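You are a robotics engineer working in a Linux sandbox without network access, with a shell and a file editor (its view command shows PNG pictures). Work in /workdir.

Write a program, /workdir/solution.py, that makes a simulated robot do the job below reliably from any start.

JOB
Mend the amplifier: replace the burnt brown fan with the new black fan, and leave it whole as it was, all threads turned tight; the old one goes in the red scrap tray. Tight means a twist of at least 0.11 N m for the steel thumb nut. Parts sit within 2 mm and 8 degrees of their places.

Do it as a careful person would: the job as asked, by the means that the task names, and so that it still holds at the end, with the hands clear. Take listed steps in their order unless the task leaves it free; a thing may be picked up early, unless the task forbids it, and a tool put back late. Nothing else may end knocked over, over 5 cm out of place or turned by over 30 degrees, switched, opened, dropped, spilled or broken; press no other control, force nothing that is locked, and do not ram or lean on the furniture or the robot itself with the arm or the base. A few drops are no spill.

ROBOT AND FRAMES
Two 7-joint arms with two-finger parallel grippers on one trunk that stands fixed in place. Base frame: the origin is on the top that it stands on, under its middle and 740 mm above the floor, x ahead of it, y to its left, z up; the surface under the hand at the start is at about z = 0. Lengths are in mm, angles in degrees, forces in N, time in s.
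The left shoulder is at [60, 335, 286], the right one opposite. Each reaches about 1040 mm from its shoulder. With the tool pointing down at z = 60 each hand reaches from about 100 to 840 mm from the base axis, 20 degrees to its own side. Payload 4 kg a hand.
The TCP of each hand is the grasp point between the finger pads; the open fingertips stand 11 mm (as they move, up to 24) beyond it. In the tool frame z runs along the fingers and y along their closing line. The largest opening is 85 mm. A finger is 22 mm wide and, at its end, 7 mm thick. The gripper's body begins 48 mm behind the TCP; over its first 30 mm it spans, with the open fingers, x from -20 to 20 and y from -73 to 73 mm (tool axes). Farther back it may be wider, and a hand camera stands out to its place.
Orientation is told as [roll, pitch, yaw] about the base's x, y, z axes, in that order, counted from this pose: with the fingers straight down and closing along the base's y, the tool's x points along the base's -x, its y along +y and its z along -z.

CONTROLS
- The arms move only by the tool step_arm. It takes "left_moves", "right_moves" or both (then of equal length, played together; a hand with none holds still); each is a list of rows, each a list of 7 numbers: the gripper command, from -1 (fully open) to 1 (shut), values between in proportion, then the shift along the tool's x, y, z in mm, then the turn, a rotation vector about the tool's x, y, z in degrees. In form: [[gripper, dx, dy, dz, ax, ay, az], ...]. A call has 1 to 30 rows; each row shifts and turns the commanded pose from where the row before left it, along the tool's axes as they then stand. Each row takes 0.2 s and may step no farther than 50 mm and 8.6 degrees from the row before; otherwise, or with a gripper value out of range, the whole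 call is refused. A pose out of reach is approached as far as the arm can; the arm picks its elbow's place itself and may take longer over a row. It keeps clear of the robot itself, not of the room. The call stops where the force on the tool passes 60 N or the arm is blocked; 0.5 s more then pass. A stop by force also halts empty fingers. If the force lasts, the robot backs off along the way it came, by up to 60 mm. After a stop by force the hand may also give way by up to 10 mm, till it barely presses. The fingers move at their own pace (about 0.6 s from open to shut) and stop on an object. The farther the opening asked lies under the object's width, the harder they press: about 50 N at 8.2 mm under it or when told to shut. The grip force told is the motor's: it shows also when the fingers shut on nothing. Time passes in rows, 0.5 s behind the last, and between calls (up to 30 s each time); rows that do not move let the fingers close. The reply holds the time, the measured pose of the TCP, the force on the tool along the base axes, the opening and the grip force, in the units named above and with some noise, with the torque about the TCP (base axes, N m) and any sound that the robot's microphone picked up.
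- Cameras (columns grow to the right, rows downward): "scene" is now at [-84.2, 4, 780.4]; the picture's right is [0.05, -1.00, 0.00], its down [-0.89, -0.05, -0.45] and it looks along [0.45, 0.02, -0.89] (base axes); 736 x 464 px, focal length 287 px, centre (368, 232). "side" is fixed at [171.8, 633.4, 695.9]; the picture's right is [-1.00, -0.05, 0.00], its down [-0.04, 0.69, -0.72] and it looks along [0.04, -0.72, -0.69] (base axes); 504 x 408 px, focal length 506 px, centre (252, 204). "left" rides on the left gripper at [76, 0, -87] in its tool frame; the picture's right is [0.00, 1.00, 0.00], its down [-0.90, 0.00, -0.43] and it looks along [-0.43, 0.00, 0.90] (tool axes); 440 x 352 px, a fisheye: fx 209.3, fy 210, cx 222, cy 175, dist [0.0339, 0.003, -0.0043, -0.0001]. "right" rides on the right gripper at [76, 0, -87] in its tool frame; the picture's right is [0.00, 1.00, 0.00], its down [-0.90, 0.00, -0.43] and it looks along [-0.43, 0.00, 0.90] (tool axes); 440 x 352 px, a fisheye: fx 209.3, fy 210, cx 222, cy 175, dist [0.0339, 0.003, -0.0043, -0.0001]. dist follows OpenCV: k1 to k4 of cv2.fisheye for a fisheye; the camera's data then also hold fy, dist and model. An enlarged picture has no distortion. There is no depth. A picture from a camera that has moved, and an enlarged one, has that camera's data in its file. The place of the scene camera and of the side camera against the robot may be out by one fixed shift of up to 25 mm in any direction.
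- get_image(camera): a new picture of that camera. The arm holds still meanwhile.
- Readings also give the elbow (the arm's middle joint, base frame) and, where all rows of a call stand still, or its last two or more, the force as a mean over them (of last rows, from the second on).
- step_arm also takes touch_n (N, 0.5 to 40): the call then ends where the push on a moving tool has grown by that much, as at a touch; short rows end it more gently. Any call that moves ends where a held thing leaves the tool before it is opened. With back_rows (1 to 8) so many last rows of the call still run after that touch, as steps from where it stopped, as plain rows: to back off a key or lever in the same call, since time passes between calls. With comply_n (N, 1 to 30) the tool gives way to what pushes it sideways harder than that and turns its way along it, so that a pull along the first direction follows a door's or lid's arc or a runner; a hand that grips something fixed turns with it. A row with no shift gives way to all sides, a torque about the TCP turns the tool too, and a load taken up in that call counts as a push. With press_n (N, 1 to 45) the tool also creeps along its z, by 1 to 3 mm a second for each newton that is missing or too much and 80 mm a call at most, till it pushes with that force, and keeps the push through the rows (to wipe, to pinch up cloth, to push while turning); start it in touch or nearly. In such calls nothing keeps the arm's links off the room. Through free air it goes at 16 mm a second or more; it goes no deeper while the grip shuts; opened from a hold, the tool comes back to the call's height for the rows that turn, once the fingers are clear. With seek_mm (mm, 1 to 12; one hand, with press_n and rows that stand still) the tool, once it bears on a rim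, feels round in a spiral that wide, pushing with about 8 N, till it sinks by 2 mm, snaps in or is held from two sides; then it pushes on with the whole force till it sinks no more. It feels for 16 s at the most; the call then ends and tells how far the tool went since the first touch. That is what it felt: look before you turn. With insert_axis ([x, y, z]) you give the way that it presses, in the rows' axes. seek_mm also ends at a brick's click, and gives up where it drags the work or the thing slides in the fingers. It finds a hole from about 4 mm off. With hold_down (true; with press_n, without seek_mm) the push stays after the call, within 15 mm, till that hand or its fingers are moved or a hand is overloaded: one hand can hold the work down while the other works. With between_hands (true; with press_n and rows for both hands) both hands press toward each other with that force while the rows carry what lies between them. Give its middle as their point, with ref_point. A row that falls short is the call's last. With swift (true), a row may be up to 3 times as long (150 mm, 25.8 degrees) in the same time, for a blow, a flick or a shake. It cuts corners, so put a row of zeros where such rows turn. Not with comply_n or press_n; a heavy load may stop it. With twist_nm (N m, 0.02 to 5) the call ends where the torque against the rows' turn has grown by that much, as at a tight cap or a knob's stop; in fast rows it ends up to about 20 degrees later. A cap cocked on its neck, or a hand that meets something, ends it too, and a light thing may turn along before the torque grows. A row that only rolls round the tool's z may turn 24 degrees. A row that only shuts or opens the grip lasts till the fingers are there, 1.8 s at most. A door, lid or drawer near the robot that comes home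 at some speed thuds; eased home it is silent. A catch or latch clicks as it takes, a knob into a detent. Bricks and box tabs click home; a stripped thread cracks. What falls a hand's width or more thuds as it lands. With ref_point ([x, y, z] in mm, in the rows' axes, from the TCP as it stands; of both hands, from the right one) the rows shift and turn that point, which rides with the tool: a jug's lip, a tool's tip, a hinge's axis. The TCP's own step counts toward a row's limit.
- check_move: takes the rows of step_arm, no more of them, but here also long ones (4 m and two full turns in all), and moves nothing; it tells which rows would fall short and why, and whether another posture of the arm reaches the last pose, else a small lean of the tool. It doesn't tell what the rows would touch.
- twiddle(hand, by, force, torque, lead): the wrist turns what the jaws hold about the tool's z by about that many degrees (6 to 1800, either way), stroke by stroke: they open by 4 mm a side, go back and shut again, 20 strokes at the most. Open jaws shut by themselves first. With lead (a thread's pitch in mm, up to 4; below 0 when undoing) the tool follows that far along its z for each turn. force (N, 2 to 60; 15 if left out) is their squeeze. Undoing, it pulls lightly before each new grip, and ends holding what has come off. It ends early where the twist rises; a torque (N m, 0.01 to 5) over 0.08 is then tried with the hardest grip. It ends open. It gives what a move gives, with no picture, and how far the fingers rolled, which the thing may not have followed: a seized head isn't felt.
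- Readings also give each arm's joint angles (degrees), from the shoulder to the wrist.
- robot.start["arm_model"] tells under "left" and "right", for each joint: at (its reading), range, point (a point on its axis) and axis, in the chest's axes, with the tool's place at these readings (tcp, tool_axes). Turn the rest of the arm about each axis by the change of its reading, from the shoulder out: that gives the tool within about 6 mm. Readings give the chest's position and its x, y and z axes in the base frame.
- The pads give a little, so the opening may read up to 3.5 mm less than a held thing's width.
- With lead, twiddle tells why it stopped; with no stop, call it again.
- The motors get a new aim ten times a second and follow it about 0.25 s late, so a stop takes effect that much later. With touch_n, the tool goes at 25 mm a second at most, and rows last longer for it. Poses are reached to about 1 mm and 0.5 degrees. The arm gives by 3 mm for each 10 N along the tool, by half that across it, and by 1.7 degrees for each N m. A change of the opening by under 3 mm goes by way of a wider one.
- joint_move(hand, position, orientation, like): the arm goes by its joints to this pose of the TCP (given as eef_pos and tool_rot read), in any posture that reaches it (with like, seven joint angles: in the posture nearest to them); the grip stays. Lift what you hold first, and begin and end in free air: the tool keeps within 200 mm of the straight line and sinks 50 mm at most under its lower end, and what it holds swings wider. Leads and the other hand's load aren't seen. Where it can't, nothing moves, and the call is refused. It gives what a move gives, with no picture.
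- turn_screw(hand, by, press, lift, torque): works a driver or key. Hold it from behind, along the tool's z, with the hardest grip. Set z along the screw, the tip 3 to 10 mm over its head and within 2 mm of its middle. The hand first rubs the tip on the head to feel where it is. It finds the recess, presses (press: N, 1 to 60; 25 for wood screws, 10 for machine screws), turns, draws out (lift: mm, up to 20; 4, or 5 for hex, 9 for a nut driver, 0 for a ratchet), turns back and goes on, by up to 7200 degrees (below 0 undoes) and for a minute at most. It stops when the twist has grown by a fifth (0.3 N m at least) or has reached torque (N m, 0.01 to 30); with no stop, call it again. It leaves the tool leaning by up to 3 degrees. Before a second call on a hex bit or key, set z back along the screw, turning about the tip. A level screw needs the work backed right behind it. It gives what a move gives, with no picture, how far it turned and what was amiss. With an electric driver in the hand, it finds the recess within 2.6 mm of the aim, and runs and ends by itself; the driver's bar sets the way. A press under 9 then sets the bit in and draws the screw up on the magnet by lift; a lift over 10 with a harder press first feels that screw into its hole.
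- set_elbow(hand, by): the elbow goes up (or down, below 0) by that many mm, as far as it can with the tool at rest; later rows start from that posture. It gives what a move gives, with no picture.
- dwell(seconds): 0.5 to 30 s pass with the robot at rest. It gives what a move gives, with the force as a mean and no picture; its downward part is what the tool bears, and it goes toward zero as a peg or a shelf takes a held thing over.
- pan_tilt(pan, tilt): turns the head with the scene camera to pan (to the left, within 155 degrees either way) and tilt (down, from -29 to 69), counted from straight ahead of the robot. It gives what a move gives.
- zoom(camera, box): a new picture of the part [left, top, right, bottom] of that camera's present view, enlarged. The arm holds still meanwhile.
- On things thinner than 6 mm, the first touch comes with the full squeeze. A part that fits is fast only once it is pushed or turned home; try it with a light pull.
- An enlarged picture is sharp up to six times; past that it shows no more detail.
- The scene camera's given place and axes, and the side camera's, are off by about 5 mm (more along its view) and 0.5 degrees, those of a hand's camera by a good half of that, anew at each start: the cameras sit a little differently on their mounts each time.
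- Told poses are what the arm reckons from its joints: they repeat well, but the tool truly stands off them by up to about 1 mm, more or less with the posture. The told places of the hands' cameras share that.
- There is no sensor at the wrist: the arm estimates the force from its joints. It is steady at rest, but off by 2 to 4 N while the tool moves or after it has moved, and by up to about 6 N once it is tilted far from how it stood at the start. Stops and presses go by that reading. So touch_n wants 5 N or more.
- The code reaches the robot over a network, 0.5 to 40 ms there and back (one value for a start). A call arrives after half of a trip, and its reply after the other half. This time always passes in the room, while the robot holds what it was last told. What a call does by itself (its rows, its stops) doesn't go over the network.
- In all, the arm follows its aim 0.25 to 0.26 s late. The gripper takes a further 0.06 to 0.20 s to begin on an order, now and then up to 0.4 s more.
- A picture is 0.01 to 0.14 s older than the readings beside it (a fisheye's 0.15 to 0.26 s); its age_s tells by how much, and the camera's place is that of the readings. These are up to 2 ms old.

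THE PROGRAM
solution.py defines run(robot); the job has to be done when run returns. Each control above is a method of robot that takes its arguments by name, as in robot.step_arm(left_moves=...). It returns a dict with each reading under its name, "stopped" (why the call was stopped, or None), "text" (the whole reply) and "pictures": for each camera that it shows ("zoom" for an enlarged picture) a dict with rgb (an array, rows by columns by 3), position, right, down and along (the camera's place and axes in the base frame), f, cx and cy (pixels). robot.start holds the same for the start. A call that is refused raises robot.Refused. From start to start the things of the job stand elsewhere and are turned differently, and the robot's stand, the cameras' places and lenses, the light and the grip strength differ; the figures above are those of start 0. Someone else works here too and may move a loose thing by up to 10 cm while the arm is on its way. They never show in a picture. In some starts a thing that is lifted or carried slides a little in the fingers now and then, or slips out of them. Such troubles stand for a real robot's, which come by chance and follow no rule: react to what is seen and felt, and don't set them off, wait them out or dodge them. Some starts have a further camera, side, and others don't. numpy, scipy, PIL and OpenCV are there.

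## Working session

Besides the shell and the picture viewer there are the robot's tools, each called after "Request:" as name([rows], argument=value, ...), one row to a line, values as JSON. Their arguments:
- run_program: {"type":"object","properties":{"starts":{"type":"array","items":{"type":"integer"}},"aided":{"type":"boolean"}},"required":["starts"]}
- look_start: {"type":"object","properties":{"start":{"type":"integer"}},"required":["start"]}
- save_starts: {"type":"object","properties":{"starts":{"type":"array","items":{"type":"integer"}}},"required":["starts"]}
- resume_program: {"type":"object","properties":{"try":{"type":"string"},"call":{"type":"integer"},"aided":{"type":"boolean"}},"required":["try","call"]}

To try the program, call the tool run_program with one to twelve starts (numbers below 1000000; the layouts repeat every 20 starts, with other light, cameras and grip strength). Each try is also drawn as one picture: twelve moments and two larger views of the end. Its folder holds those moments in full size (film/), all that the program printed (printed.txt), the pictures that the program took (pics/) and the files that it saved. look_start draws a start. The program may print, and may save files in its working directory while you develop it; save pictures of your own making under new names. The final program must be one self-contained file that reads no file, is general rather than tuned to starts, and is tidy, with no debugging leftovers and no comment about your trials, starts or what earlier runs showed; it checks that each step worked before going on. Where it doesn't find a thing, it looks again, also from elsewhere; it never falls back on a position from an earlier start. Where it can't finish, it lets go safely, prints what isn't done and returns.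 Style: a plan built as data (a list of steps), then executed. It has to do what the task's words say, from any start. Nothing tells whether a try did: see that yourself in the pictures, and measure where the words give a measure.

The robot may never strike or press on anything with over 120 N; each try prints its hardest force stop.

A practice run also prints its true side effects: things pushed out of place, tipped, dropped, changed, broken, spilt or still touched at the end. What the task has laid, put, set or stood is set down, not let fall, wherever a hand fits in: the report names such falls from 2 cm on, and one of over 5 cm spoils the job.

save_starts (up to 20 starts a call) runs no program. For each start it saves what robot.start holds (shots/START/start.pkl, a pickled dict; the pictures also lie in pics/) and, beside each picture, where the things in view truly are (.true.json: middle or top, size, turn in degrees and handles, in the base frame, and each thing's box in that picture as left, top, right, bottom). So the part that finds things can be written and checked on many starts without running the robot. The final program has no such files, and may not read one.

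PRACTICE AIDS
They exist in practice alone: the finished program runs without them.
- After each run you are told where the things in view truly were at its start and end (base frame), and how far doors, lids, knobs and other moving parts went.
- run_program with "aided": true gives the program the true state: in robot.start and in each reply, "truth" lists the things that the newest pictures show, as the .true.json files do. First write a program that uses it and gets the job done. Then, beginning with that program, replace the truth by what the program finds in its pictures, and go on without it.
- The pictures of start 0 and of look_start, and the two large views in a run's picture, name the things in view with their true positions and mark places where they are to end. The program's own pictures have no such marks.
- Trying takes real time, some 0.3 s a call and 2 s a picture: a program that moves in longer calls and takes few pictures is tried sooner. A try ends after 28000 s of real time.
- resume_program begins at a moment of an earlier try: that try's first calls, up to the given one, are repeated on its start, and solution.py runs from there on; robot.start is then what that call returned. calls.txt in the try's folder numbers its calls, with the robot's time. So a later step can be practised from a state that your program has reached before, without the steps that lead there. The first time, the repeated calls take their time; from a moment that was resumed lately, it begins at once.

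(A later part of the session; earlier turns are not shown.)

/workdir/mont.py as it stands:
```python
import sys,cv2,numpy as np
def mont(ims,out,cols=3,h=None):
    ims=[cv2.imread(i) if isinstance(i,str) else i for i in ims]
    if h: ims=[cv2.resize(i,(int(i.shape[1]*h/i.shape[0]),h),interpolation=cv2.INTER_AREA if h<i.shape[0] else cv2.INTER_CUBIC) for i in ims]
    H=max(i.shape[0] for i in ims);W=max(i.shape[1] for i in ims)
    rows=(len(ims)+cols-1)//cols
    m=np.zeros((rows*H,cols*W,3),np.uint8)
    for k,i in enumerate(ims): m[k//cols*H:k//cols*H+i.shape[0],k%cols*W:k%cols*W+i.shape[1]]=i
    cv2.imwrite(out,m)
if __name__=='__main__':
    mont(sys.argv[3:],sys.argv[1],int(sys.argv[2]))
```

View /workdir/v/a.png

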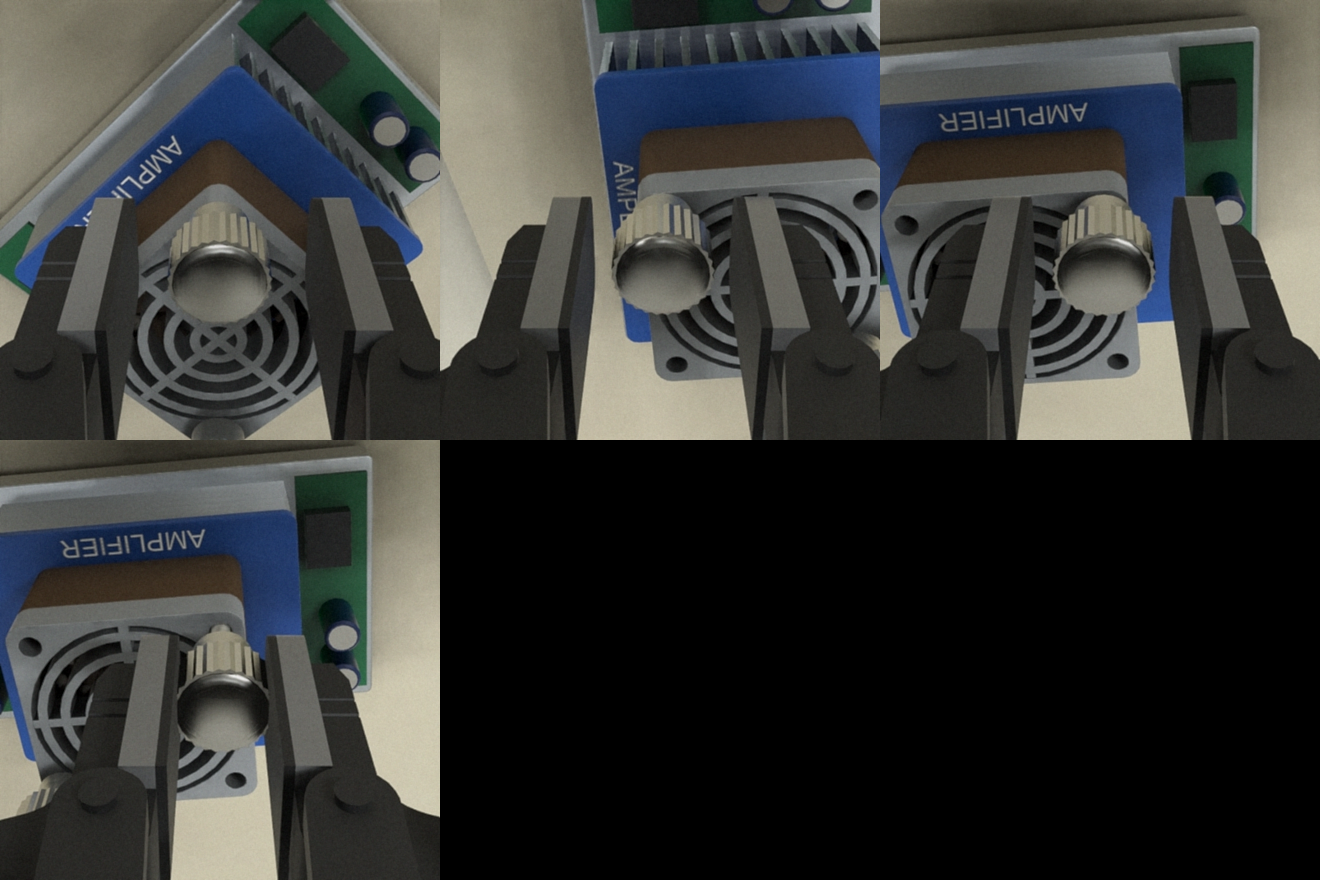

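```bash
cd /workdir; cat > base.py <<'E'
import numpy as np, cv2, pickle, time
from scipy.spatial.transform import Rotation as Rot
DOWN = np.diag([-1.0, 1.0, -1.0])
def rot_of(rpy): return Rot.from_euler('xyz', rpy, degrees=True).as_matrix() @ DOWN
def yawR(y): return rot_of([0,0,y])
def rpy_of(R): return Rot.from_matrix(R @ DOWN).as_euler('xyz', degrees=True)
def G(gap): return 1-2*gap/85.
def tip(gap): return float(np.interp(gap,[0,10,18,26,38,50,58,72,85],[24,24.4,24.3,24,22.8,21,19.2,15.6,11]))
class Arm:
    def __init__(s, robot, side):
        s.robot=robot; s.side=side; s.r=robot.start
        s.g=1.0 if s.r[side+'_grasp_force']>5 else max(-1,G(s.r[side+'_finger_gap'])); s.sync()
    def sync(s): s.p,s.R=s.pose()
    def pose(s): return np.array(s.r[s.side+'_eef_pos'],float), rot_of(s.r[s.side+'_tool_rot'])
    def rows(s,p,R,step=45,ang=8):
        p0,R0=s.p,s.R
        rv=Rot.from_matrix(R0.T@R).as_rotvec()
        n=max(1,int(np.ceil(max(np.linalg.norm(p-p0)/step,np.degrees(np.linalg.norm(rv))/ang))))
        rows=[];Rc=R0
        for i in range(n):
            rows.append([s.g,*map(float,Rc.T@(p-p0)/n),*map(float,np.degrees(rv)/n)])
            Rc=Rc@Rot.from_rotvec(rv/n).as_matrix()
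        return rows
    def step(s,rows,**k):
        s.r=s.robot.step_arm(**{s.side+'_moves':rows},**k)
        for w in rows:
            s.p=s.p+s.R@np.array(w[1:4],float); s.R=s.R@Rot.from_rotvec(w[4:],degrees=True).as_matrix()
        if s.r['stopped'] or 'press_n' in k: s.sync()
        return s.r
    def go(s,p,R=None,step=45,ang=8,still=2,**k):
        if R is None: R=s.R
        rows=s.rows(np.array(p,float),R,step,ang)+[[s.g,0,0,0,0,0,0]]*still
        for i in range(0,len(rows),30):
            s.step(rows[i:i+30],**k)
            if s.r['stopped']: break
        s.show('go '+str(np.round(p,1)))
        return s.r
    def grip(s,g,n=1):
        s.g=g; s.step([[g,0,0,0,0,0,0]]*n); s.show('grip %.2f'%g)
    def show(s,t):
        r=s.r;d=s.side;p,R=s.pose()
        print(t,'t',r['time'],r[d+'_eef_pos'],r[d+'_tool_rot'],'err',np.round(p-s.p,1),np.round(Rot.from_matrix(R@s.R.T).as_rotvec(degrees=True),1),'F',r[d+'_wrist_force'],'T',r[d+'_wrist_torque'],'gap',r[d+'_finger_gap'],r[d+'_grasp_force'],'j7',r[d+'_joint angles'][6],(r['stopped'] or '')[:90])
    def tw(s,**k):
        s.r=s.robot.twiddle(hand=s.side,**k); s.sync(); s.g=1.0 if s.r[s.side+'_grasp_force']>5 else G(s.r[s.side+'_finger_gap'])
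        s.show('tw %s %s'%(s.r.get('fingers rolled'),s.r.get('strokes')))
    def zoom(s,P,w=110):
        p,R=s.pose(); q=R.T@(np.array(P,float)-p)-np.array([76,0,-87.])
        c=np.array([q[1],-.901*q[0]-.433*q[2],-.433*q[0]+.901*q[2]])
        th=np.arctan2(np.hypot(c[0],c[1]),c[2]); u=np.array([222,175])+209.6*th*(1+.034*th*th)*c[:2]/max(1e-6,np.hypot(c[0],c[1]))
        u=np.clip(u,[w/2,w/2],[440-w/2,352-w/2])
        r=s.robot.zoom(camera=s.side,box=[int(u[0]-w/2),int(u[1]-w/2),int(u[0]+w/2),int(u[1]+w/2)])
        return r
def truth(r,name): return [t for t in r['truth'] if t['name']==name and 'centre' in t]
def tshow(r,*names):
    for t in r['truth']:
        if 'centre' in t and any(n in t['name'] for n in names): print('    T',t['name'],t['centre'],t['yaw'],t['tilt'],t['foot_top_z'])
E
cat > e3.py <<'E'
def run(robot):
    t0=time.time()
    L=Arm(robot,'left'); Rr=Arm(robot,'right')
    Rr.go([400,-330,300])
    L.go([329,150,170],yawR(90))
    for d in ([0,0,-20],[1,0,0],[1,0,0],[-1,0,0],[-.5,0,0],[-.3,0,0],[0,.5,0],[0,.5,0],[0,-.5,0],[0,0,-5],[0,0,-5],[0,0,10],[0,0,0],[0,0,0]):
        L.go(L.p+d)
    L.r=robot.dwell(seconds=5);L.show('dw')
    L.grip(G(30))
    for k,n in enumerate(([309,40],[349,0])):
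        L.go([*n,130],yawR(45)); L.go([*n,101],step=10)
        if k==0:
            for i in range(9):
                L.step([[1,0,0,0,0,0,0]]*2+[[1,0,0,-0.7*15/360,0,0,-15]]*18);L.g=1; L.show('turn')
                L.grip(G(27))
                L.step([[L.g,0,0,0,0,0,22.5]]*12+[[L.g,0,0,0,0,0,0]]); L.show('back')
                if i in(0,3,6,7,8): tshow(L.zoom([*n,82]),'nut','amp')
            L.grip(1)
        else:
            for i in range(5):
                L.tw(by=-1800,lead=-0.7,torque=0.3)
                tshow(L.zoom([*n,82]),'nut','amp')
                if L.g==1: break
        print('real',time.time()-t0)
        L.go([*L.p[:2],125],step=10)
        tshow(L.zoom([*n,82]),'nut','amp')
        L.go([300+50*k,170,125],yawR(45)); L.go([300+50*k,170,45])
        L.go([300+50*k,170,25],step=2,touch_n=6,still=0)
        L.grip(G(30)); L.go([300+50*k,170,130])
    L.grip(-1)
    L.go([329,-20,130],yawR(90)); tshow(L.zoom([329,20,70]),'nut','amp','guard')
    print('real',time.time()-t0)
E
cat base.py e3.py > solution.py
```

```text
(no output)
```

Request:
run_program(starts=[0], aided=true)

```text
start 0: the program ran to its end; ended at 370 s after 78 calls; force stops 0; side effects: none; picture: runs/004_start0/film.png
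truly, at the start (base frame, mm): new black fan middle [204.0, 251.0, 16.0], turned 114.0 degrees; grey fan guard middle [329.0, 20.0, 69.0], turned -90.0 degrees; steel thumb nut middle [309.0, 40.0, 82.0], turned -90.0 degrees; steel thumb nut middle [349.0, 0.0, 82.0], turned -90.0 degrees; burnt brown fan middle [329.0, 20.0, 55.0], turned -90.0 degrees; red scrap tray top [319.0, -195.0, 14.0], turned -90.0 degrees; red scrap tray middle [319.0, -194.0, 21.0], turned -90.0 degrees; amplifier heat sink middle [329.0, 20.0, 43.0], turned -90.0 degrees; beige work board middle [346.0, 70.0, 6.0], turned -82.0 degrees; red trackball ball middle [602.0, 366.0, 24.0], turned -6.0 degrees; small white dish middle [602.0, 366.0, 10.0], turned -6.0 degrees; folded teal t-shirt middle [330.0, -453.0, 29.0], turned -179.0 degrees
truly, at the end (base frame, mm): new black fan middle [204.0, 250.0, 16.0], turned 114.0 degrees; grey fan guard middle [331.0, 20.0, 69.0], turned -72.0 degrees; steel thumb nut middle [299.0, 170.0, 16.0], turned -179.0 degrees; steel thumb nut middle [345.0, 165.0, 16.0], turned -137.0 degrees; burnt brown fan middle [331.0, 20.0, 55.0], turned -72.0 degrees; red scrap tray top [319.0, -194.0, 14.0], turned -90.0 degrees; beige work board middle [346.0, 70.0, 6.0], turned -82.0 degrees; amplifier heat sink middle [331.0, 20.0, 43.0], turned -72.0 degrees; folded teal t-shirt middle [330.0, -453.0, 29.0], turned -179.0 degrees; folded teal t-shirt middle [334.0, -459.0, 9.0], turned 179.0 degrees; red scrap tray middle [319.0, -194.0, 21.0], turned -90.0 degrees; grey t-shirt middle [614.0, -449.0, 54.0], its own corners (two of the hem, then the upper outer ends) [[697.0, -487.0, 2.0], [672.0, -470.0, 2.0], [703.0, -400.0, 26.0], [692.0, -407.0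, 1.0]], the middle of its top edge [584.0, -439.0, 88.0], 10% lying open; red trackball ball middle [602.0, 366.0, 24.0], turned -6.0 degrees; small white dish middle [602.0, 366.0, 10.0], turned -6.0 degrees; teal t-shirt middle [329.0, 518.0, 44.0], its own corners (two of the hem, then the upper outer ends) [[235.0, 510.0, 3.0], [339.0, 536.0, 2.0], [248.0, 392.0, 12.0], [260.0, 577.0, 1.0]], the middle of its top edge [438.0, 486.0, 4.0], 12% lying open
T steel thumb nut [299.0, 170.0, 16.0] -179.0 0 [7.0, 25.0]
    T steel thumb nut [349.0, 0.0, 85.0] -156.0 0 [76.0, 94.0]
    T amplifier heat sink [329.0, 19.0, 43.0] -90.0 0 [7.0, 80.0]
tw -654.0 6 t 356.2 [357.4, 0.3, 110.7] [0.4, -0.7, -80.9] err [0. 0. 0.] [0. 0. 0.] F [-0.3, 1.4, -1.0] T [-0.19, -0.01, 0.14] gap 17.7 49.5 j7 -119.6 it has come off its thread and is still held
    T steel thumb nut [299.0, 170.0, 16.0] -179.0 0 [7.0, 25.0]
    T steel thumb nut [356.0, 7.0, 91.0] 97.0 4 [82.0, 101.0]
    T amplifier heat sink [331.0, 20.0, 43.0] -72.0 0 [7.0, 80.0]
real 598.3356575965881
go [3.574e+02 3.000e-01 1.250e+02] t 357.5 [357.4, 0.7, 125.3] [0.4, -0.7, -80.9] err [0.  0.4 0.3] [0. 0. 0.] F [1.0, -0.7, -0.1] T [0.14, 0.06, 0.14] gap 17.7 49.5 j7 -120.7 
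    T steel thumb nut [299.0, 170.0, 16.0] -179.0 0 [7.0, 25.0]
    T steel thumb nut [356.0, 8.0, 106.0] 97.0 4 [96.0, 116.0]
    T amplifier heat sink [331.0, 20.0, 43.0] -72.0 0 [7.0, 80.0]
go [350 170 125] t 361.7 [350.0, 169.6, 125.3] [-0.1, 0.1, 45.0] err [ 0.  -0.4  0.3] [-0.1  0.   0. ] F [-0.9, -0.7, -1.2] T [0.1, -0.13, 0.18] gap 17.7 49.5 j7 -175.3 
go [350 170  45] t 363.0 [349.4, 170.1, 45.2] [-0.1, 0.1, 45.0] err [-0.6  0.1  0.2] [-0.1  0.   0. ] F [-0.2, -0.3, -1.1] T [0.12, -0.07, 0.13] gap 17.7 50.6 j7 -172.5 
go [350 170  25] t 365.0 [349.8, 169.9, 35.4] [-0.1, 0.1, 45.0] err [0. 0. 0.] [0. 0. 0.] F [-0.2, 1.7, 1.1] T [-0.17, -0.07, 0.15] gap 17.7 49.8 j7 -172.6 stopped in row 8 (left hand): the force on the tool changed by as much as was asked; the c
grip 0.29 t 365.9 [349.8, 169.9, 35.3] [-0.1, 0.1, 45.0] err [ 0.   0.  -0.1] [0. 0. 0.] F [-0.5, 1.9, 0.2] T [-0.18, -0.13, 0.18] gap 29.6 0.0 j7 -172.6 
go [350 170 130] t 367.4 [349.7, 169.3, 129.7] [-0.1, 0.1, 45.0] err [-0.3 -0.7 -0.3] [0. 0. 0.] F [-0.7, -0.1, -1.7] T [-0.07, -0.32, 0.07] gap 29.6 0.0 j7 -175.2 
grip -1.00 t 368.7 [349.7, 169.3, 129.5] [-0.1, 0.1, 45.0] err [-0.3 -0.7 -0.5] [0. 0. 0.] F [-0.8, 0.6, -1.4] T [-0.18, -0.32, 0.1] gap 85.1 0.1 j7 -175.2 
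go [329 -20 130] t 369.9 [347.3, 152.1, 129.9] [0.0, 0.1, 49.3] err [ 1.830e+01  1.721e+02 -1.000e-01] [ -0.1   0.  -40.7] F [2.8, 1.3, 0.4] T [-0.19, 0.46, 0.17] gap 85.1 0.1 j7 -175.4 
    T grey fan guard [331.0, 20.0, 69.0] -72.0 0 [65.0, 73.0]
    T steel thumb nut [299.0, 170.0, 16.0] -179.0 0 [7.0, 25.0]
    T steel thumb nut [345.0, 165.0, 16.0] -137.0 0 [7.0, 25.0]
    T amplifier heat sink [331.0, 20.0, 43.0] -72.0 0 [7.0, 80.0]
real 619.296323299408
```

```bash
cd /workdir; D=$(ls -d runs/* | tail -1); cut -c1-230 $D/printed.txt; python3 mont.py v/a.png 4 $(ls $D/pics/*.png | grep -v 000_)
```

```text
go [ 400 -330  300] t 2.3 [400.3, -329.9, 300.4] [-0.1, -0.3, -0.1] err [0.3 0.1 0.4] [-0.2  0.  -0. ] F [-0.2, -1.4, -0.1] T [0.19, -0.02, 0.01] gap 85.1 0.1 j7 175.2 
go [329 150 170] t 5.6 [328.5, 150.2, 169.5] [0.1, -0.2, 90.1] err [-0.5  0.2 -0.5] [0.2 0.1 0.1] F [1.7, -0.7, 0.5] T [0.18, 0.19, -0.01] gap 85.1 0.0 j7 47.7 
go [329. 150. 150.] t 6.7 [328.7, 150.0, 150.1] [0.1, -0.2, 90.1] err [-0.3 -0.   0.1] [0.2 0.1 0.1] F [0.9, 0.3, -1.2] T [-0.03, 0.19, 0.06] gap 85.1 0.1 j7 46.2 
go [330. 150. 150.] t 7.8 [329.8, 150.0, 150.0] [0.1, -0.2, 90.1] err [-0.2 -0.   0. ] [0.2 0.1 0.1] F [0.5, 0.8, -1.4] T [-0.1, 0.12, 0.11] gap 85.1 0.1 j7 46.3 
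go [331. 150. 150.] t 8.9 [330.6, 150.1, 150.0] [0.1, -0.2, 90.1] err [-0.4  0.1  0. ] [0.2 0.1 0.1] F [-0.5, -0.5, -2.1] T [0.16, -0.02, 0.04] gap 85.1 0.0 j7 46.4 
go [330. 150. 150.] t 10.0 [329.7, 150.2, 150.1] [0.1, -0.2, 90.1] err [-0.3  0.2  0.1] [0.2 0.1 0.1] F [-0.8, -0.7, -0.4] T [0.21, -0.04, -0.01] gap 85.1 0.2 j7 46.3 
go [329.5 150.  150. ] t 11.1 [329.7, 150.2, 150.1] [0.1, -0.2, 90.1] err [0.2 0.2 0.1] [0.2 0.1 0.1] F [-0.3, -0.2, -0.6] T [0.12, 0.03, -0.01] gap 85.1 0.1 j7 46.3 
go [329.2 150.  150. ] t 12.2 [328.8, 150.2, 150.0] [0.1, -0.2, 90.1] err [-0.4  0.2  0. ] [0.2 0.1 0.1] F [-0.5, 0.6, -0.9] T [-0.05, 0.0, 0.01] gap 85.1 0.0 j7 46.2 
go [329.2 150.5 150. ] t 13.3 [328.8, 150.2, 149.9] [0.1, -0.2, 90.1] err [-0.4 -0.3 -0.1] [0.2 0.1 0.1] F [-0.2, 0.5, -0.7] T [-0.01, 0.06, 0.0] gap 85.1 0.0 j7 46.2 
go [329.2 151.  150. ] t 14.4 [328.9, 151.1, 149.9] [0.1, -0.2, 90.1] err [-0.3  0.1 -0.1] [0.2 0.1 0.1] F [0.1, -0.3, -0.6] T [0.14, 0.12, 0.01] gap 85.1 0.1 j7 46.4 
go [329.2 150.5 150. ] t 15.5 [328.9, 149.9, 149.9] [0.1, -0.2, 90.1] err [-0.3 -0.6 -0.1] [0.2 0.1 0.1] F [0.2, -0.9, -0.9] T [0.19, 0.05, 0.05] gap 85.1 0.1 j7 46.2 
go [329.2 150.5 145. ] t 16.6 [328.7, 150.1, 144.3] [0.1, -0.2, 90.1] err [-0.5 -0.4 -0.7] [0.2 0.1 0.1] F [-0.5, 1.1, -0.4] T [-0.18, -0.05, 0.15] gap 85.1 0.0 j7 45.8 
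go [329.2 150.5 140. ] t 17.7 [329.0, 149.9, 139.8] [0.1, -0.2, 90.1] err [-0.2 -0.6 -0.2] [0.2 0.1 0.1] F [-0.3, -0.4, 0.1] T [0.14, -0.13, 0.14] gap 85.1 0.0 j7 45.4 
go [329.2 150.5 150. ] t 18.8 [328.6, 150.3, 149.4] [0.1, -0.2, 90.1] err [-0.6 -0.2 -0.6] [0.2 0.1 0.1] F [2.0, 1.2, -0.4] T [-0.16, 0.25, -0.07] gap 85.1 0.0 j7 46.2 
go [329.2 150.5 150. ] t 19.9 [328.6, 150.3, 149.3] [0.1, -0.2, 90.1] err [-0.6 -0.2 -0.7] [0.2 0.1 0.1] F [1.3, 1.2, -0.5] T [-0.16, 0.11, -0.06] gap 85.1 0.1 j7 46.2 
go [329.2 150.5 150. ] t 21.0 [328.6, 150.3, 149.3] [0.1, -0.2, 90.1] err [-0.6 -0.2 -0.7] [0.2 0.1 0.1] F [1.5, 1.0, -0.5] T [-0.13, 0.17, -0.07] gap 85.1 0.1 j7 46.2 
dw t 26.5 [328.6, 150.3, 149.3] [0.1, -0.2, 90.1] err [-0.6 -0.2 -0.7] [0.2 0.1 0.1] F [2.1, -0.1, -1.2] T [0.03, 0.3, -0.1] gap 85.1 0.0 j7 46.2 
grip 0.29 t 28.0 [328.6, 150.3, 149.3] [0.1, -0.2, 90.1] err [-0.6 -0.2 -0.7] [0.2 0.1 0.1] F [1.6, 0.4, -0.7] T [-0.05, 0.22, -0.09] gap 30.0 0.1 j7 46.2 
go [309  40 130] t 30.1 [308.9, 39.6, 129.6] [0.2, 0.0, 45.0] err [-0.1 -0.4 -0.4] [ 0.1  0.1 -0. ] F [-0.5, 0.2, 0.0] T [0.03, -0.12, 0.16] gap 30.0 0.1 j7 65.4 
go [309  40 101] t 31.6 [308.5, 40.0, 100.7] [0.2, 0.0, 45.0] err [-0.5  0.  -0.3] [ 0.1  0.1 -0. ] F [-1.0, -0.6, 1.1] T [0.1, -0.08, 0.02] gap 30.0 0.0 j7 62.8 
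turn t 36.7 [307.6, 40.3, 101.4] [0.0, 0.0, -44.9] err [-1.4  0.3 -0.1] [0.  0.  0.1] F [-1.9, 1.4, 4.9] T [-0.03, -0.05, 0.21] gap 17.7 49.8 j7 -137.9 
grip 0.36 t 38.0 [307.6, 40.3, 101.4] [0.0, 0.0, -44.7] err [-1.4  0.3 -0.1] [0.  0.  0.3] F [-0.1, 0.3, 0.7] T [0.01, -0.1, 0.19] gap 26.8 0.1 j7 -138.0 
back t 42.2 [309.0, 40.0, 101.0] [0.1, 0.3, 44.9] err [ 0.   0.  -0.5] [-0.1  0.3 -0.1] F [0.1, 0.6, 0.4] T [-0.14, 0.18, 0.08] gap 26.8 0.0 j7 31.3 
    T steel thumb nut [307.0, 40.0, 82.0] 180.0 0 [73.0, 91.0]
    T steel thumb nut [348.0, 1.0, 82.0] -89.0 0 [73.0, 91.0]
    T amplifier heat sink [328.0, 20.0, 43.0] -89.0 0 [7.0, 80.0]
turn t 47.2 [308.8, 40.1, 101.6] [-0.1, 0.0, -44.7] err [-0.2  0.1 -0.5] [-0.1  0.1  0.3] F [-2.7, 1.2, 0.0] T [0.12, 0.07, 0.07] gap 17.7 50.3 j7 -139.3 
grip 0.36 t 48.3 [308.6, 40.2, 100.6] [0.0, 0.0, -45.2] err [-0.4  0.2 -1.5] [ 0.   0.  -0.2] F [-0.5, -0.4, 0.9] T [0.13, -0.01, 0.11] gap 26.8 0.0 j7 -138.9 
back t 52.5 [309.1, 40.1, 100.8] [0.0, 0.1, 45.2] err [ 0.1  0.1 -1.3] [-0.1  0.1  0.2] F [0.2, -0.4, 0.9] T [0.09, 0.0, 0.19] gap 26.8 0.0 j7 27.8 
turn t 57.5 [308.6, 40.3, 101.4] [-0.2, -0.2, -44.8] err [-0.4  0.3 -1.2] [-0.3 -0.   0.2] F [-0.3, 3.0, 2.0] T [-0.21, 0.21, 0.09] gap 17.7 49.6 j7 -138.7 
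grip 0.36 t 59.0 [308.8, 40.2, 100.3] [0.1, 0.2, -44.9] err [-0.2  0.2 -2.3] [0.2 0.1 0.1] F [1.7, 0.0, 0.2] T [0.04, 0.26, 0.08] gap 26.8 0.0 j7 -139.1 
back t 63.2 [309.4, 39.6, 100.9] [0.1, 0.1, 45.1] err [ 0.4 -0.4 -1.7] [-0.   0.1  0.1] F [0.3, 0.4, 1.3] T [-0.05, 0.13, 0.12] gap 26.8 0.1 j7 32.9 
turn t 68.2 [308.4, 40.8, 101.4] [-0.1, -0.1, -44.6] err [-0.6  0.8 -1.7] [-0.1 -0.   0.4] F [-4.5, 4.5, 1.9] T [0.01, -0.1, 0.05] gap 17.7 49.6 j7 -137.2 
grip 0.36 t 70.1 [308.7, 40.9, 101.4] [-0.2, -0.2, -44.4] err [-0.3  0.9 -1.7] [-0.3 -0.   0.6] F [1.0, 0.7, -0.2] T [-0.1, 0.08, 0.02] gap 26.8 0.0 j7 -137.2 
back t 74.4 [309.0, 40.2, 100.8] [-0.1, 0.1, 45.0] err [ 0.   0.2 -2.3] [-0.1 -0.   0. ] F [0.7, 1.7, 0.6] T [-0.17, 0.12, 0.17] gap 26.8 0.0 j7 32.3 
    T steel thumb nut [308.0, 41.0, 84.0] -90.0 0 [75.0, 93.0]
    T steel thumb nut [348.0, 1.0, 82.0] -91.0 0 [73.0, 91.0]
    T amplifier heat sink [328.0, 21.0, 43.0] -91.0 0 [7.0, 80.0]
turn t 79.5 [308.5, 40.6, 101.4] [-0.1, 0.0, -44.8] err [-0.5  0.6 -2.2] [-0.1  0.1  0.2] F [-3.0, 1.5, 2.5] T [0.33, -0.12, 0.15] gap 17.7 49.9 j7 -138.4 
grip 0.36 t 80.4 [309.1, 39.8, 100.7] [-0.2, 0.0, -44.8] err [ 0.1 -0.2 -2.9] [-0.1  0.1  0.2] F [0.8, -0.5, -0.5] T [0.26, 0.18, 0.15] gap 26.8 0.2 j7 -138.3 
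back t 84.6 [308.6, 40.1, 100.9] [-0.1, 0.2, 45.1] err [-0.4  0.1 -2.7] [-0.2  0.1  0.1] F [-1.6, 0.7, -0.2] T [-0.07, -0.12, 0.03] gap 26.8 0.1 j7 29.1 
turn t 89.4 [308.2, 40.3, 101.5] [-0.1, 0.0, -44.5] err [-0.8  0.3 -2.7] [-0.1  0.1  0.5] F [-1.0, 2.1, 1.2] T [0.05, 0.11, 0.12] gap 17.7 49.6 j7 -140.0 
grip 0.36 t 90.3 [308.6, 39.9, 100.2] [-0.1, -0.1, -45.0] err [-0.4 -0.1 -4. ] [-0.1 -0.  -0. ] F [0.4, 0.7, 0.6] T [-0.04, -0.04, 0.07] gap 26.8 0.0 j7 -139.6 
back t 94.5 [308.9, 40.1, 100.5] [-0.1, 0.2, 44.9] err [-0.1  0.1 -3.7] [-0.2  0.1 -0.1] F [1.4, 0.6, -1.5] T [-0.06, 0.12, 0.01] gap 26.8 0.1 j7 31.2 
turn t 99.3 [308.5, 40.1, 101.2] [-0.1, 0.0, -45.0] err [-0.5  0.1 -3.5] [-0.1  0.1 -0. ] F [-1.9, 0.7, 2.6] T [0.1, -0.03, 0.12] gap 17.7 50.1 j7 -139.8 
grip 0.36 t 100.4 [308.6, 40.1, 100.2] [-0.1, -0.1, -44.8] err [-0.4  0.1 -4.5] [-0.1 -0.   0.2] F [0.2, 0.8, -0.2] T [-0.09, -0.05, 0.16] gap 26.8 0.1 j7 -139.9 
back t 104.6 [308.9, 40.0, 100.4] [-0.2, 0.0, 44.9] err [-0.1  0.  -4.3] [-0.1 -0.1 -0.1] F [0.5, 1.0, -0.5] T [-0.12, 0.08, 0.23] gap 26.8 0.1 j7 30.7 
    T steel thumb nut [307.0, 41.0, 86.0] 0.0 0 [77.0, 95.0]
    T steel thumb nut [347.0, 0.0, 82.0] -90.0 0 [73.0, 91.0]
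    T amplifier heat sink [327.0, 21.0, 43.0] -90.0 0 [7.0, 80.0]
turn t 109.8 [308.3, 39.8, 101.2] [-0.1, -0.1, -45.0] err [-0.7 -0.2 -4. ] [-0.1 -0.  -0. ] F [-1.3, 0.6, -2.2] T [0.11, -0.09, 0.09] gap 17.7 49.3 j7 -138.6 
grip 0.36 t 111.2 [308.9, 40.0, 101.1] [-0.1, -0.1, -44.9] err [-0.1  0.  -4.1] [-0.1 -0.   0.1] F [0.5, 0.5, -2.2] T [-0.05, -0.03, 0.07] gap 26.8 0.2 j7 -138.8 
back t 115.4 [308.9, 39.4, 100.6] [-0.3, 0.2, 45.0] err [-0.1 -0.6 -4.6] [-0.4 -0.1  0. ] F [-0.9, 0.8, 1.1] T [-0.07, -0.22, 0.19] gap 26.8 0.1 j7 27.9 
    T steel thumb nut [307.0, 40.0, 86.0] -89.0 0 [77.0, 95.0]
    T steel thumb nut [347.0, 0.0, 82.0] -90.0 0 [73.0, 91.0]
    T amplifier heat sink [327.0, 20.0, 43.0] -90.0 0 [7.0, 80.0]
turn t 120.4 [309.1, 39.7, 101.4] [-0.2, -0.2, -45.0] err [ 0.1 -0.3 -4.3] [-0.3 -0.  -0. ] F [-1.1, 0.0, -0.3] T [-0.04, -0.06, 0.11] gap 17.7 49.4 j7 -138.7 
grip 0.36 t 121.3 [309.2, 39.7, 101.2] [-0.2, -0.2, -45.1] err [ 0.2 -0.3 -4.5] [-0.3  0.  -0.1] F [-0.6, -0.6, -0.7] T [0.08, -0.06, 0.11] gap 26.8 0.0 j7 -138.7 
back t 125.5 [309.1, 40.2, 100.6] [-0.1, 0.3, 45.0] err [ 0.1  0.2 -5.1] [-0.3  0.1  0. ] F [1.4, 0.2, -0.2] T [0.11, 0.02, 0.09] gap 26.8 0.1 j7 28.1 
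    T steel thumb nut [307.0, 41.0, 86.0] -179.0 0 [77.0, 95.0]
    T steel thumb nut [347.0, 0.0, 82.0] -90.0 0 [73.0, 91.0]
    T amplifier heat sink [327.0, 21.0, 43.0] -90.0 0 [7.0, 80.0]
grip 1.00 t 126.6 [308.4, 40.6, 100.6] [0.0, 0.2, 45.0] err [-0.6  0.6 -5.1] [-0.1  0.1 -0. ] F [-2.0, 1.7, -0.3] T [0.1, -0.16, 0.12] gap 17.7 49.4 j7 28.1 
real 181.45391297340393
go [309.  40. 125.] t 127.9 [308.8, 39.9, 119.8] [-0.1, 0.2, 45.0] err [-0.2 -0.1 -5.2] [-0.2  0.1  0. ] F [0.8, 1.4, -1.0] T [-0.07, 0.03, 0.02] gap 17.7 49.8 j7 29.9 
    T steel thumb nut [308.0, 40.0, 105.0] -179.0 0 [96.0, 114.0]
    T steel thumb nut [347.0, 0.0, 82.0] -90.0 0 [73.0, 91.0]
    T amplifier heat sink [327.0, 21.0, 43.0] -90.0 0 [7.0, 80.0]
go [300 170 125] t 129.4 [299.3, 170.2, 119.9] [0.0, 0.2, 45.0] err [-0.7  0.2 -5.1] [-0.1  0.1 -0. ] F [-0.1, 0.3, -0.7] T [0.01, 0.02, 0.08] gap 17.7 49.7 j7 35.4 
go [300 170  45] t 130.7 [298.7, 170.1, 39.6] [-0.1, 0.2, 45.0] err [-1.3  0.1 -5.4] [-0.2  0.1  0. ] F [0.6, -0.9, -0.8] T [0.22, 0.15, 0.09] gap 17.7 50.3 j7 23.4 
go [300 170  25] t 132.6 [299.8, 170.3, 31.2] [-0.1, 0.2, 45.0] err [0. 0. 0.] [0. 0. 0.] F [-0.3, 0.3, 0.7] T [-0.02, -0.07, 0.26] gap 17.7 49.1 j7 22.3 stopped in row 7 (left hand): the force on the tool changed by as much as wa
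grip 0.29 t 133.7 [299.8, 170.3, 31.2] [-0.1, 0.2, 45.0] err [0. 0. 0.] [0. 0. 0.] F [-0.5, 0.3, 0.8] T [0.0, -0.05, 0.24] gap 30.8 0.0 j7 22.3 
go [300 170 130] t 135.2 [300.0, 169.7, 130.6] [-0.1, 0.2, 45.0] err [ 0.  -0.3  0.6] [0. 0. 0.] F [-0.6, 0.9, -0.1] T [-0.13, -0.14, 0.23] gap 30.8 0.1 j7 37.3 
go [349   0 130] t 136.9 [348.6, -0.5, 129.2] [0.0, -0.1, 45.1] err [-0.4 -0.5 -0.8] [ 0.1 -0.1  0.1] F [-0.2, 0.0, 0.0] T [-0.04, -0.01, 0.16] gap 30.8 0.0 j7 36.0 
go [349   0 101] t 138.4 [348.6, -0.6, 100.4] [-0.1, -0.1, 45.0] err [-0.4 -0.6 -0.6] [ 0.  -0.1 -0. ] F [0.3, -2.5, 1.3] T [0.47, 0.1, 0.15] gap 30.8 0.0 j7 34.3 
tw -1020.0 6 t 215.0 [349.6, -0.5, 103.2] [-0.6, 0.3, -15.4] err [0. 0. 0.] [0. 0. 0.] F [1.3, 1.3, -1.0] T [-0.04, 0.18, 0.07] gap 25.6 0.0 j7 -175.4 
    T steel thumb nut [299.0, 170.0, 16.0] -179.0 0 [7.0, 25.0]
    T steel thumb nut [349.0, 0.0, 84.0] -152.0 0 [75.0, 93.0]
    T amplifier heat sink [329.0, 20.0, 43.0] -90.0 0 [7.0, 80.0]
tw -720.0 5 t 281.4 [349.7, -0.4, 104.8] [-0.5, -0.2, -15.3] err [0. 0. 0.] [0. 0. 0.] F [-0.1, 1.4, -2.3] T [-0.02, -0.04, 0.06] gap 25.6 0.1 j7 -175.8 
    T steel thumb nut [299.0, 170.0, 16.0] -179.0 0 [7.0, 25.0]
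    T steel thumb nut [349.0, 0.0, 85.0] -156.0 0 [76.0, 94.0]
    T amplifier heat sink [329.0, 19.0, 43.0] -90.0 0 [7.0, 80.0]
tw -654.0 6 t 356.2 [357.4, 0.3, 110.7] [0.4, -0.7, -80.9] err [0. 0. 0.] [0. 0. 0.] F [-0.3, 1.4, -1.0] T [-0.19, -0.01, 0.14] gap 17.7 49.5 j7 -119.6 it has come off its thread and is still held
    T steel thumb nut [299.0, 170.0, 16.0] -179.0 0 [7.0, 25.0]
    T steel thumb nut [356.0, 7.0, 91.0] 97.0 4 [82.0, 101.0]
    T amplifier heat sink [331.0, 20.0, 43.0] -72.0 0 [7.0, 80.0]
real 598.3356575965881
go [3.574e+02 3.000e-01 1.250e+02] t 357.5 [357.4, 0.7, 125.3] [0.4, -0.7, -80.9] err [0.  0.4 0.3] [0. 0. 0.] F [1.0, -0.7, -0.1] T [0.14, 0.06, 0.14] gap 17.7 49.5 j7 -120.7 
    T steel thumb nut [299.0, 170.0, 16.0] -179.0 0 [7.0, 25.0]
    T steel thumb nut [356.0, 8.0, 106.0] 97.0 4 [96.0, 116.0]
    T amplifier heat sink [331.0, 20.0, 43.0] -72.0 0 [7.0, 80.0]
go [350 170 125] t 361.7 [350.0, 169.6, 125.3] [-0.1, 0.1, 45.0] err [ 0.  -0.4  0.3] [-0.1  0.   0. ] F [-0.9, -0.7, -1.2] T [0.1, -0.13, 0.18] gap 17.7 49.5 j7 -175.3 
go [350 170  45] t 363.0 [349.4, 170.1, 45.2] [-0.1, 0.1, 45.0] err [-0.6  0.1  0.2] [-0.1  0.   0. ] F [-0.2, -0.3, -1.1] T [0.12, -0.07, 0.13] gap 17.7 50.6 j7 -172.5 
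go [350 170  25] t 365.0 [349.8, 169.9, 35.4] [-0.1, 0.1, 45.0] err [0. 0. 0.] [0. 0. 0.] F [-0.2, 1.7, 1.1] T [-0.17, -0.07, 0.15] gap 17.7 49.8 j7 -172.6 stopped in row 8 (left hand): the force on the tool changed by as much as 
grip 0.29 t 365.9 [349.8, 169.9, 35.3] [-0.1, 0.1, 45.0] err [ 0.   0.  -0.1] [0. 0. 0.] F [-0.5, 1.9, 0.2] T [-0.18, -0.13, 0.18] gap 29.6 0.0 j7 -172.6 
go [350 170 130] t 367.4 [349.7, 169.3, 129.7] [-0.1, 0.1, 45.0] err [-0.3 -0.7 -0.3] [0. 0. 0.] F [-0.7, -0.1, -1.7] T [-0.07, -0.32, 0.07] gap 29.6 0.0 j7 -175.2 
grip -1.00 t 368.7 [349.7, 169.3, 129.5] [-0.1, 0.1, 45.0] err [-0.3 -0.7 -0.5] [0. 0. 0.] F [-0.8, 0.6, -1.4] T [-0.18, -0.32, 0.1] gap 85.1 0.1 j7 -175.2 
go [329 -20 130] t 369.9 [347.3, 152.1, 129.9] [0.0, 0.1, 49.3] err [ 1.830e+01  1.721e+02 -1.000e-01] [ -0.1   0.  -40.7] F [2.8, 1.3, 0.4] T [-0.19, 0.46, 0.17] gap 85.1 0.1 j7 -175.4 
    T grey fan guard [331.0, 20.0, 69.0] -72.0 0 [65.0, 73.0]
    T steel thumb nut [299.0, 170.0, 16.0] -179.0 0 [7.0, 25.0]
    T steel thumb nut [345.0, 165.0, 16.0] -137.0 0 [7.0, 25.0]
    T amplifier heat sink [331.0, 20.0, 43.0] -72.0 0 [7.0, 80.0]
real 619.296323299408
```

```bash
cd /workdir; ls runs; D=runs/004_start0; ls $D/pics | tr '\n' ' '; cat $D/calls.txt | awk '{printf "%s:%s:%s ",$1,$2,$4}'; python3 -c "
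from mont import mont
import glob
f=sorted(glob.glob('$D/pics/*zoom.png'))
mont([f[4],f[5],f[8],f[9]],'v/a.png',4,h=360)"
```

```text
002_start0
003_start0
004_start0
000_left.json 000_left.png 000_right.json 000_right.png 000_scene.json 000_scene.png 000_side.json 000_side.png 031_zoom.json 031_zoom.png 046_zoom.json 046_zoom.png 061_zoom.json 061_zoom.png 066_zoom.json 066_zoom.png 071_zoom.json 071_zoom.png 075_zoom.json 075_zoom.png 086_zoom.json 086_zoom.png 089_zoom.json 089_zoom.png 092_zoom.json 092_zoom.png 094_zoom.json 094_zoom.png 102_zoom.json 102_zoom.png 1:2.3:step_arm 2:5.6:step_arm 3:6.7:step_arm 4:7.8:step_arm 5:8.9:step_arm 6:10.0:step_arm 7:11.1:step_arm 8:12.2:step_arm 9:13.3:step_arm 10:14.4:step_arm 11:15.5:step_arm 12:16.6:step_arm 13:17.7:step_arm 14:18.8:step_arm 15:19.9:step_arm 16:21.0:step_arm 17:26.5:dwell 18:28.0:step_arm 19:30.1:step_arm 20:31.6:step_arm 21:36.7:step_arm 22:38.0:step_arm 23:42.2:step_arm 24:42.2:zoom 25:47.2:step_arm 26:48.3:step_arm 27:52.5:step_arm 28:57.5:step_arm 29:59.0:step_arm 30:63.2:step_arm 31:68.2:step_arm 32:70.1:step_arm 33:74.4:step_arm 34:74.4:zoom 35:79.5:step_arm 36:80.4:step_arm 37:84.6:step_arm 38:89.4:step_arm 39:90.3:step_arm 40:94.5:step_arm 41:99.3:step_arm 42:100.4:step_arm 43:104.6:step_arm 44:104.6:zoom 45:109.8:step_arm 46:111.2:step_arm 47:115.4:step_arm 48:115.4:zoom 49:120.4:step_arm 50:121.3:step_arm 51:125.5:step_arm 52:125.5:zoom 53:126.6:step_arm 54:127.9:step_arm 55:127.9:zoom 56:129.4:step_arm 57:130.7:step_arm 58:132.6:step_arm 59:133.7:step_arm 60:135.2:step_arm 61:136.9:step_arm 62:138.4:step_arm 63:215.0:twiddle 64:215.0:zoom 65:281.4:twiddle 66:281.4:zoom 67:356.2:twiddle 68:356.2:zoom 69:357.5:step_arm 70:357.5:zoom 71:361.7:step_arm 72:363.0:step_arm 73:365.0:step_arm 74:365.9:step_arm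 75:367.4:step_arm 76:368.7:step_arm 77:369.9:step_arm 78:369.9:zoom 
```

View /workdir/v/a.png

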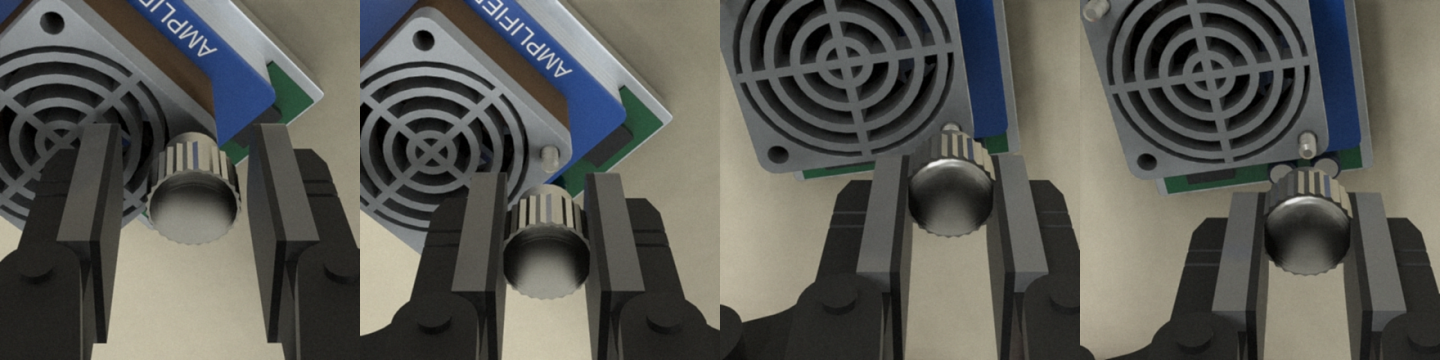

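```bash
cd /workdir; python3 - <<'E'
s=open('base.py').read()
s=s.replace("if s.r['stopped'] or 'press_n' in k: s.sync()","if s.r['stopped'] or 'press_n' in k or np.abs(s.pose()[0]-s.p).max()>1.2: s.sync()")
s=s.replace("        s.show('go '+str(np.round(p,1)))\n","        if s.r['stopped'] or np.abs(s.pose()[0]-p).max()>1.5: s.show('go '+str(np.round(p,1)))\n")
s=s.replace("s.g=g; s.step([[g,0,0,0,0,0,0]]*n); s.show('grip %.2f'%g)","s.g=g; s.step([[g,0,0,0,0,0,0]]*n)")
s=s.replace("        return r\ndef truth","        LOG.append(dict(tag=tag,pic=r['pictures']['zoom'],p=p,R=R,gap=s.r[s.side+'_finger_gap'],truth=r.get('truth'))); pickle.dump(LOG,open('log.pkl','wb'))\n        return r\nLOG=[]\ndef truth").replace("def zoom(s,P,w=110):","def zoom(s,P,w=110,tag=''):")
s=s.replace("(r['stopped'] or '')[:90]","(r['stopped'] or '')[:50]")
open('base.py','w').write(s)
E
cat > e4.py <<'E'
def view(L,P,yaw,z,back=25,w=130,tag=''):
    R=yawR(yaw); L.go(np.array([P[0],P[1],z])-R[:,0]*back,R); return L.zoom(P,w,tag)
def run(robot):
    L=Arm(robot,'left')
    n=[347,0]
    L.go([*n,101],yawR(45),step=10)
    for i in range(8):
        L.step([[1,0,0,0,0,0,0]]*2+[[1,0,0,-0.7*18/360,0,0,-18]]*15);L.g=G(26)
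        L.step([[L.g,0,0,0,0,0,0]]*2+[[L.g,0,0,0,0,0,18]]*15)
    L.grip(1); L.show('off'); L.go([*L.p[:2],125],step=10)
    tshow(L.zoom(L.p-[0,0,15],90,'nut held'),'nut','amp')
    L.go([350,170,125]); L.go([350,170,40]); L.go([350,170,25],step=2,touch_n=6,still=0)
    L.grip(G(30)); L.go([350,170,130]); L.grip(-1)
    view(L,[325,170,15],90,70,tag='nuts')
    L.go([329,100,130])
    for yaw in (180,90,0): r=view(L,[327,21,60],yaw,115,tag='guard on')
    g=truth(r,'grey fan guard')[0]; c=g['centre'][:2]; tshow(r,'guard')
    L.grip(G(62)); L.go([*c,115],yawR(90)); L.go([*c,87.5],step=10); L.zoom([*c,70],130,'guard pre'); L.grip(1); L.show('guard')
    L.go([*c,110],step=5); tshow(L.zoom([*c,80],130,'guard held'),'guard','brown','amp')
    L.go([*c,125]); L.go([400,130,125]); L.go([400,130,36]); L.go([400,130,20],step=2,touch_n=6,still=0)
    L.grip(G(62)); L.go([400,130,60]); L.grip(-1); view(L,[400,130,12],90,60,tag='guard aside'); L.go([400,130,125])
    for yaw in (180,90): r=view(L,[327,21,55],yaw,112,tag='old on')
    L.grip(G(62)); L.go([*c,115],yawR(90)); L.go([*c,72],step=10); L.grip(1); L.show('old')
    L.go([*c,115],step=5); tshow(L.zoom([*c,90],130,'old held'),'brown','amp')
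    L.go([319,-195,115]); L.go([319,-195,50]); L.go([319,-195,30],step=2,touch_n=6,still=0)
    L.grip(G(58)); L.go([319,-195,115]); L.grip(-1); tshow(view(L,[319,-195,20],90,115,tag='tray'),'brown','tray')
    for yaw in (0,90,180,225): r=view(L,[327,21,50],yaw,110,tag='bare')
    L.go([280,150,130],yawR(135))
    for yaw in (180,90): r=view(L,[204,251,25],yaw,75,tag='new')
    L.show('end')
E
cat base.py e4.py > solution.py
```

```text
(no output)
```

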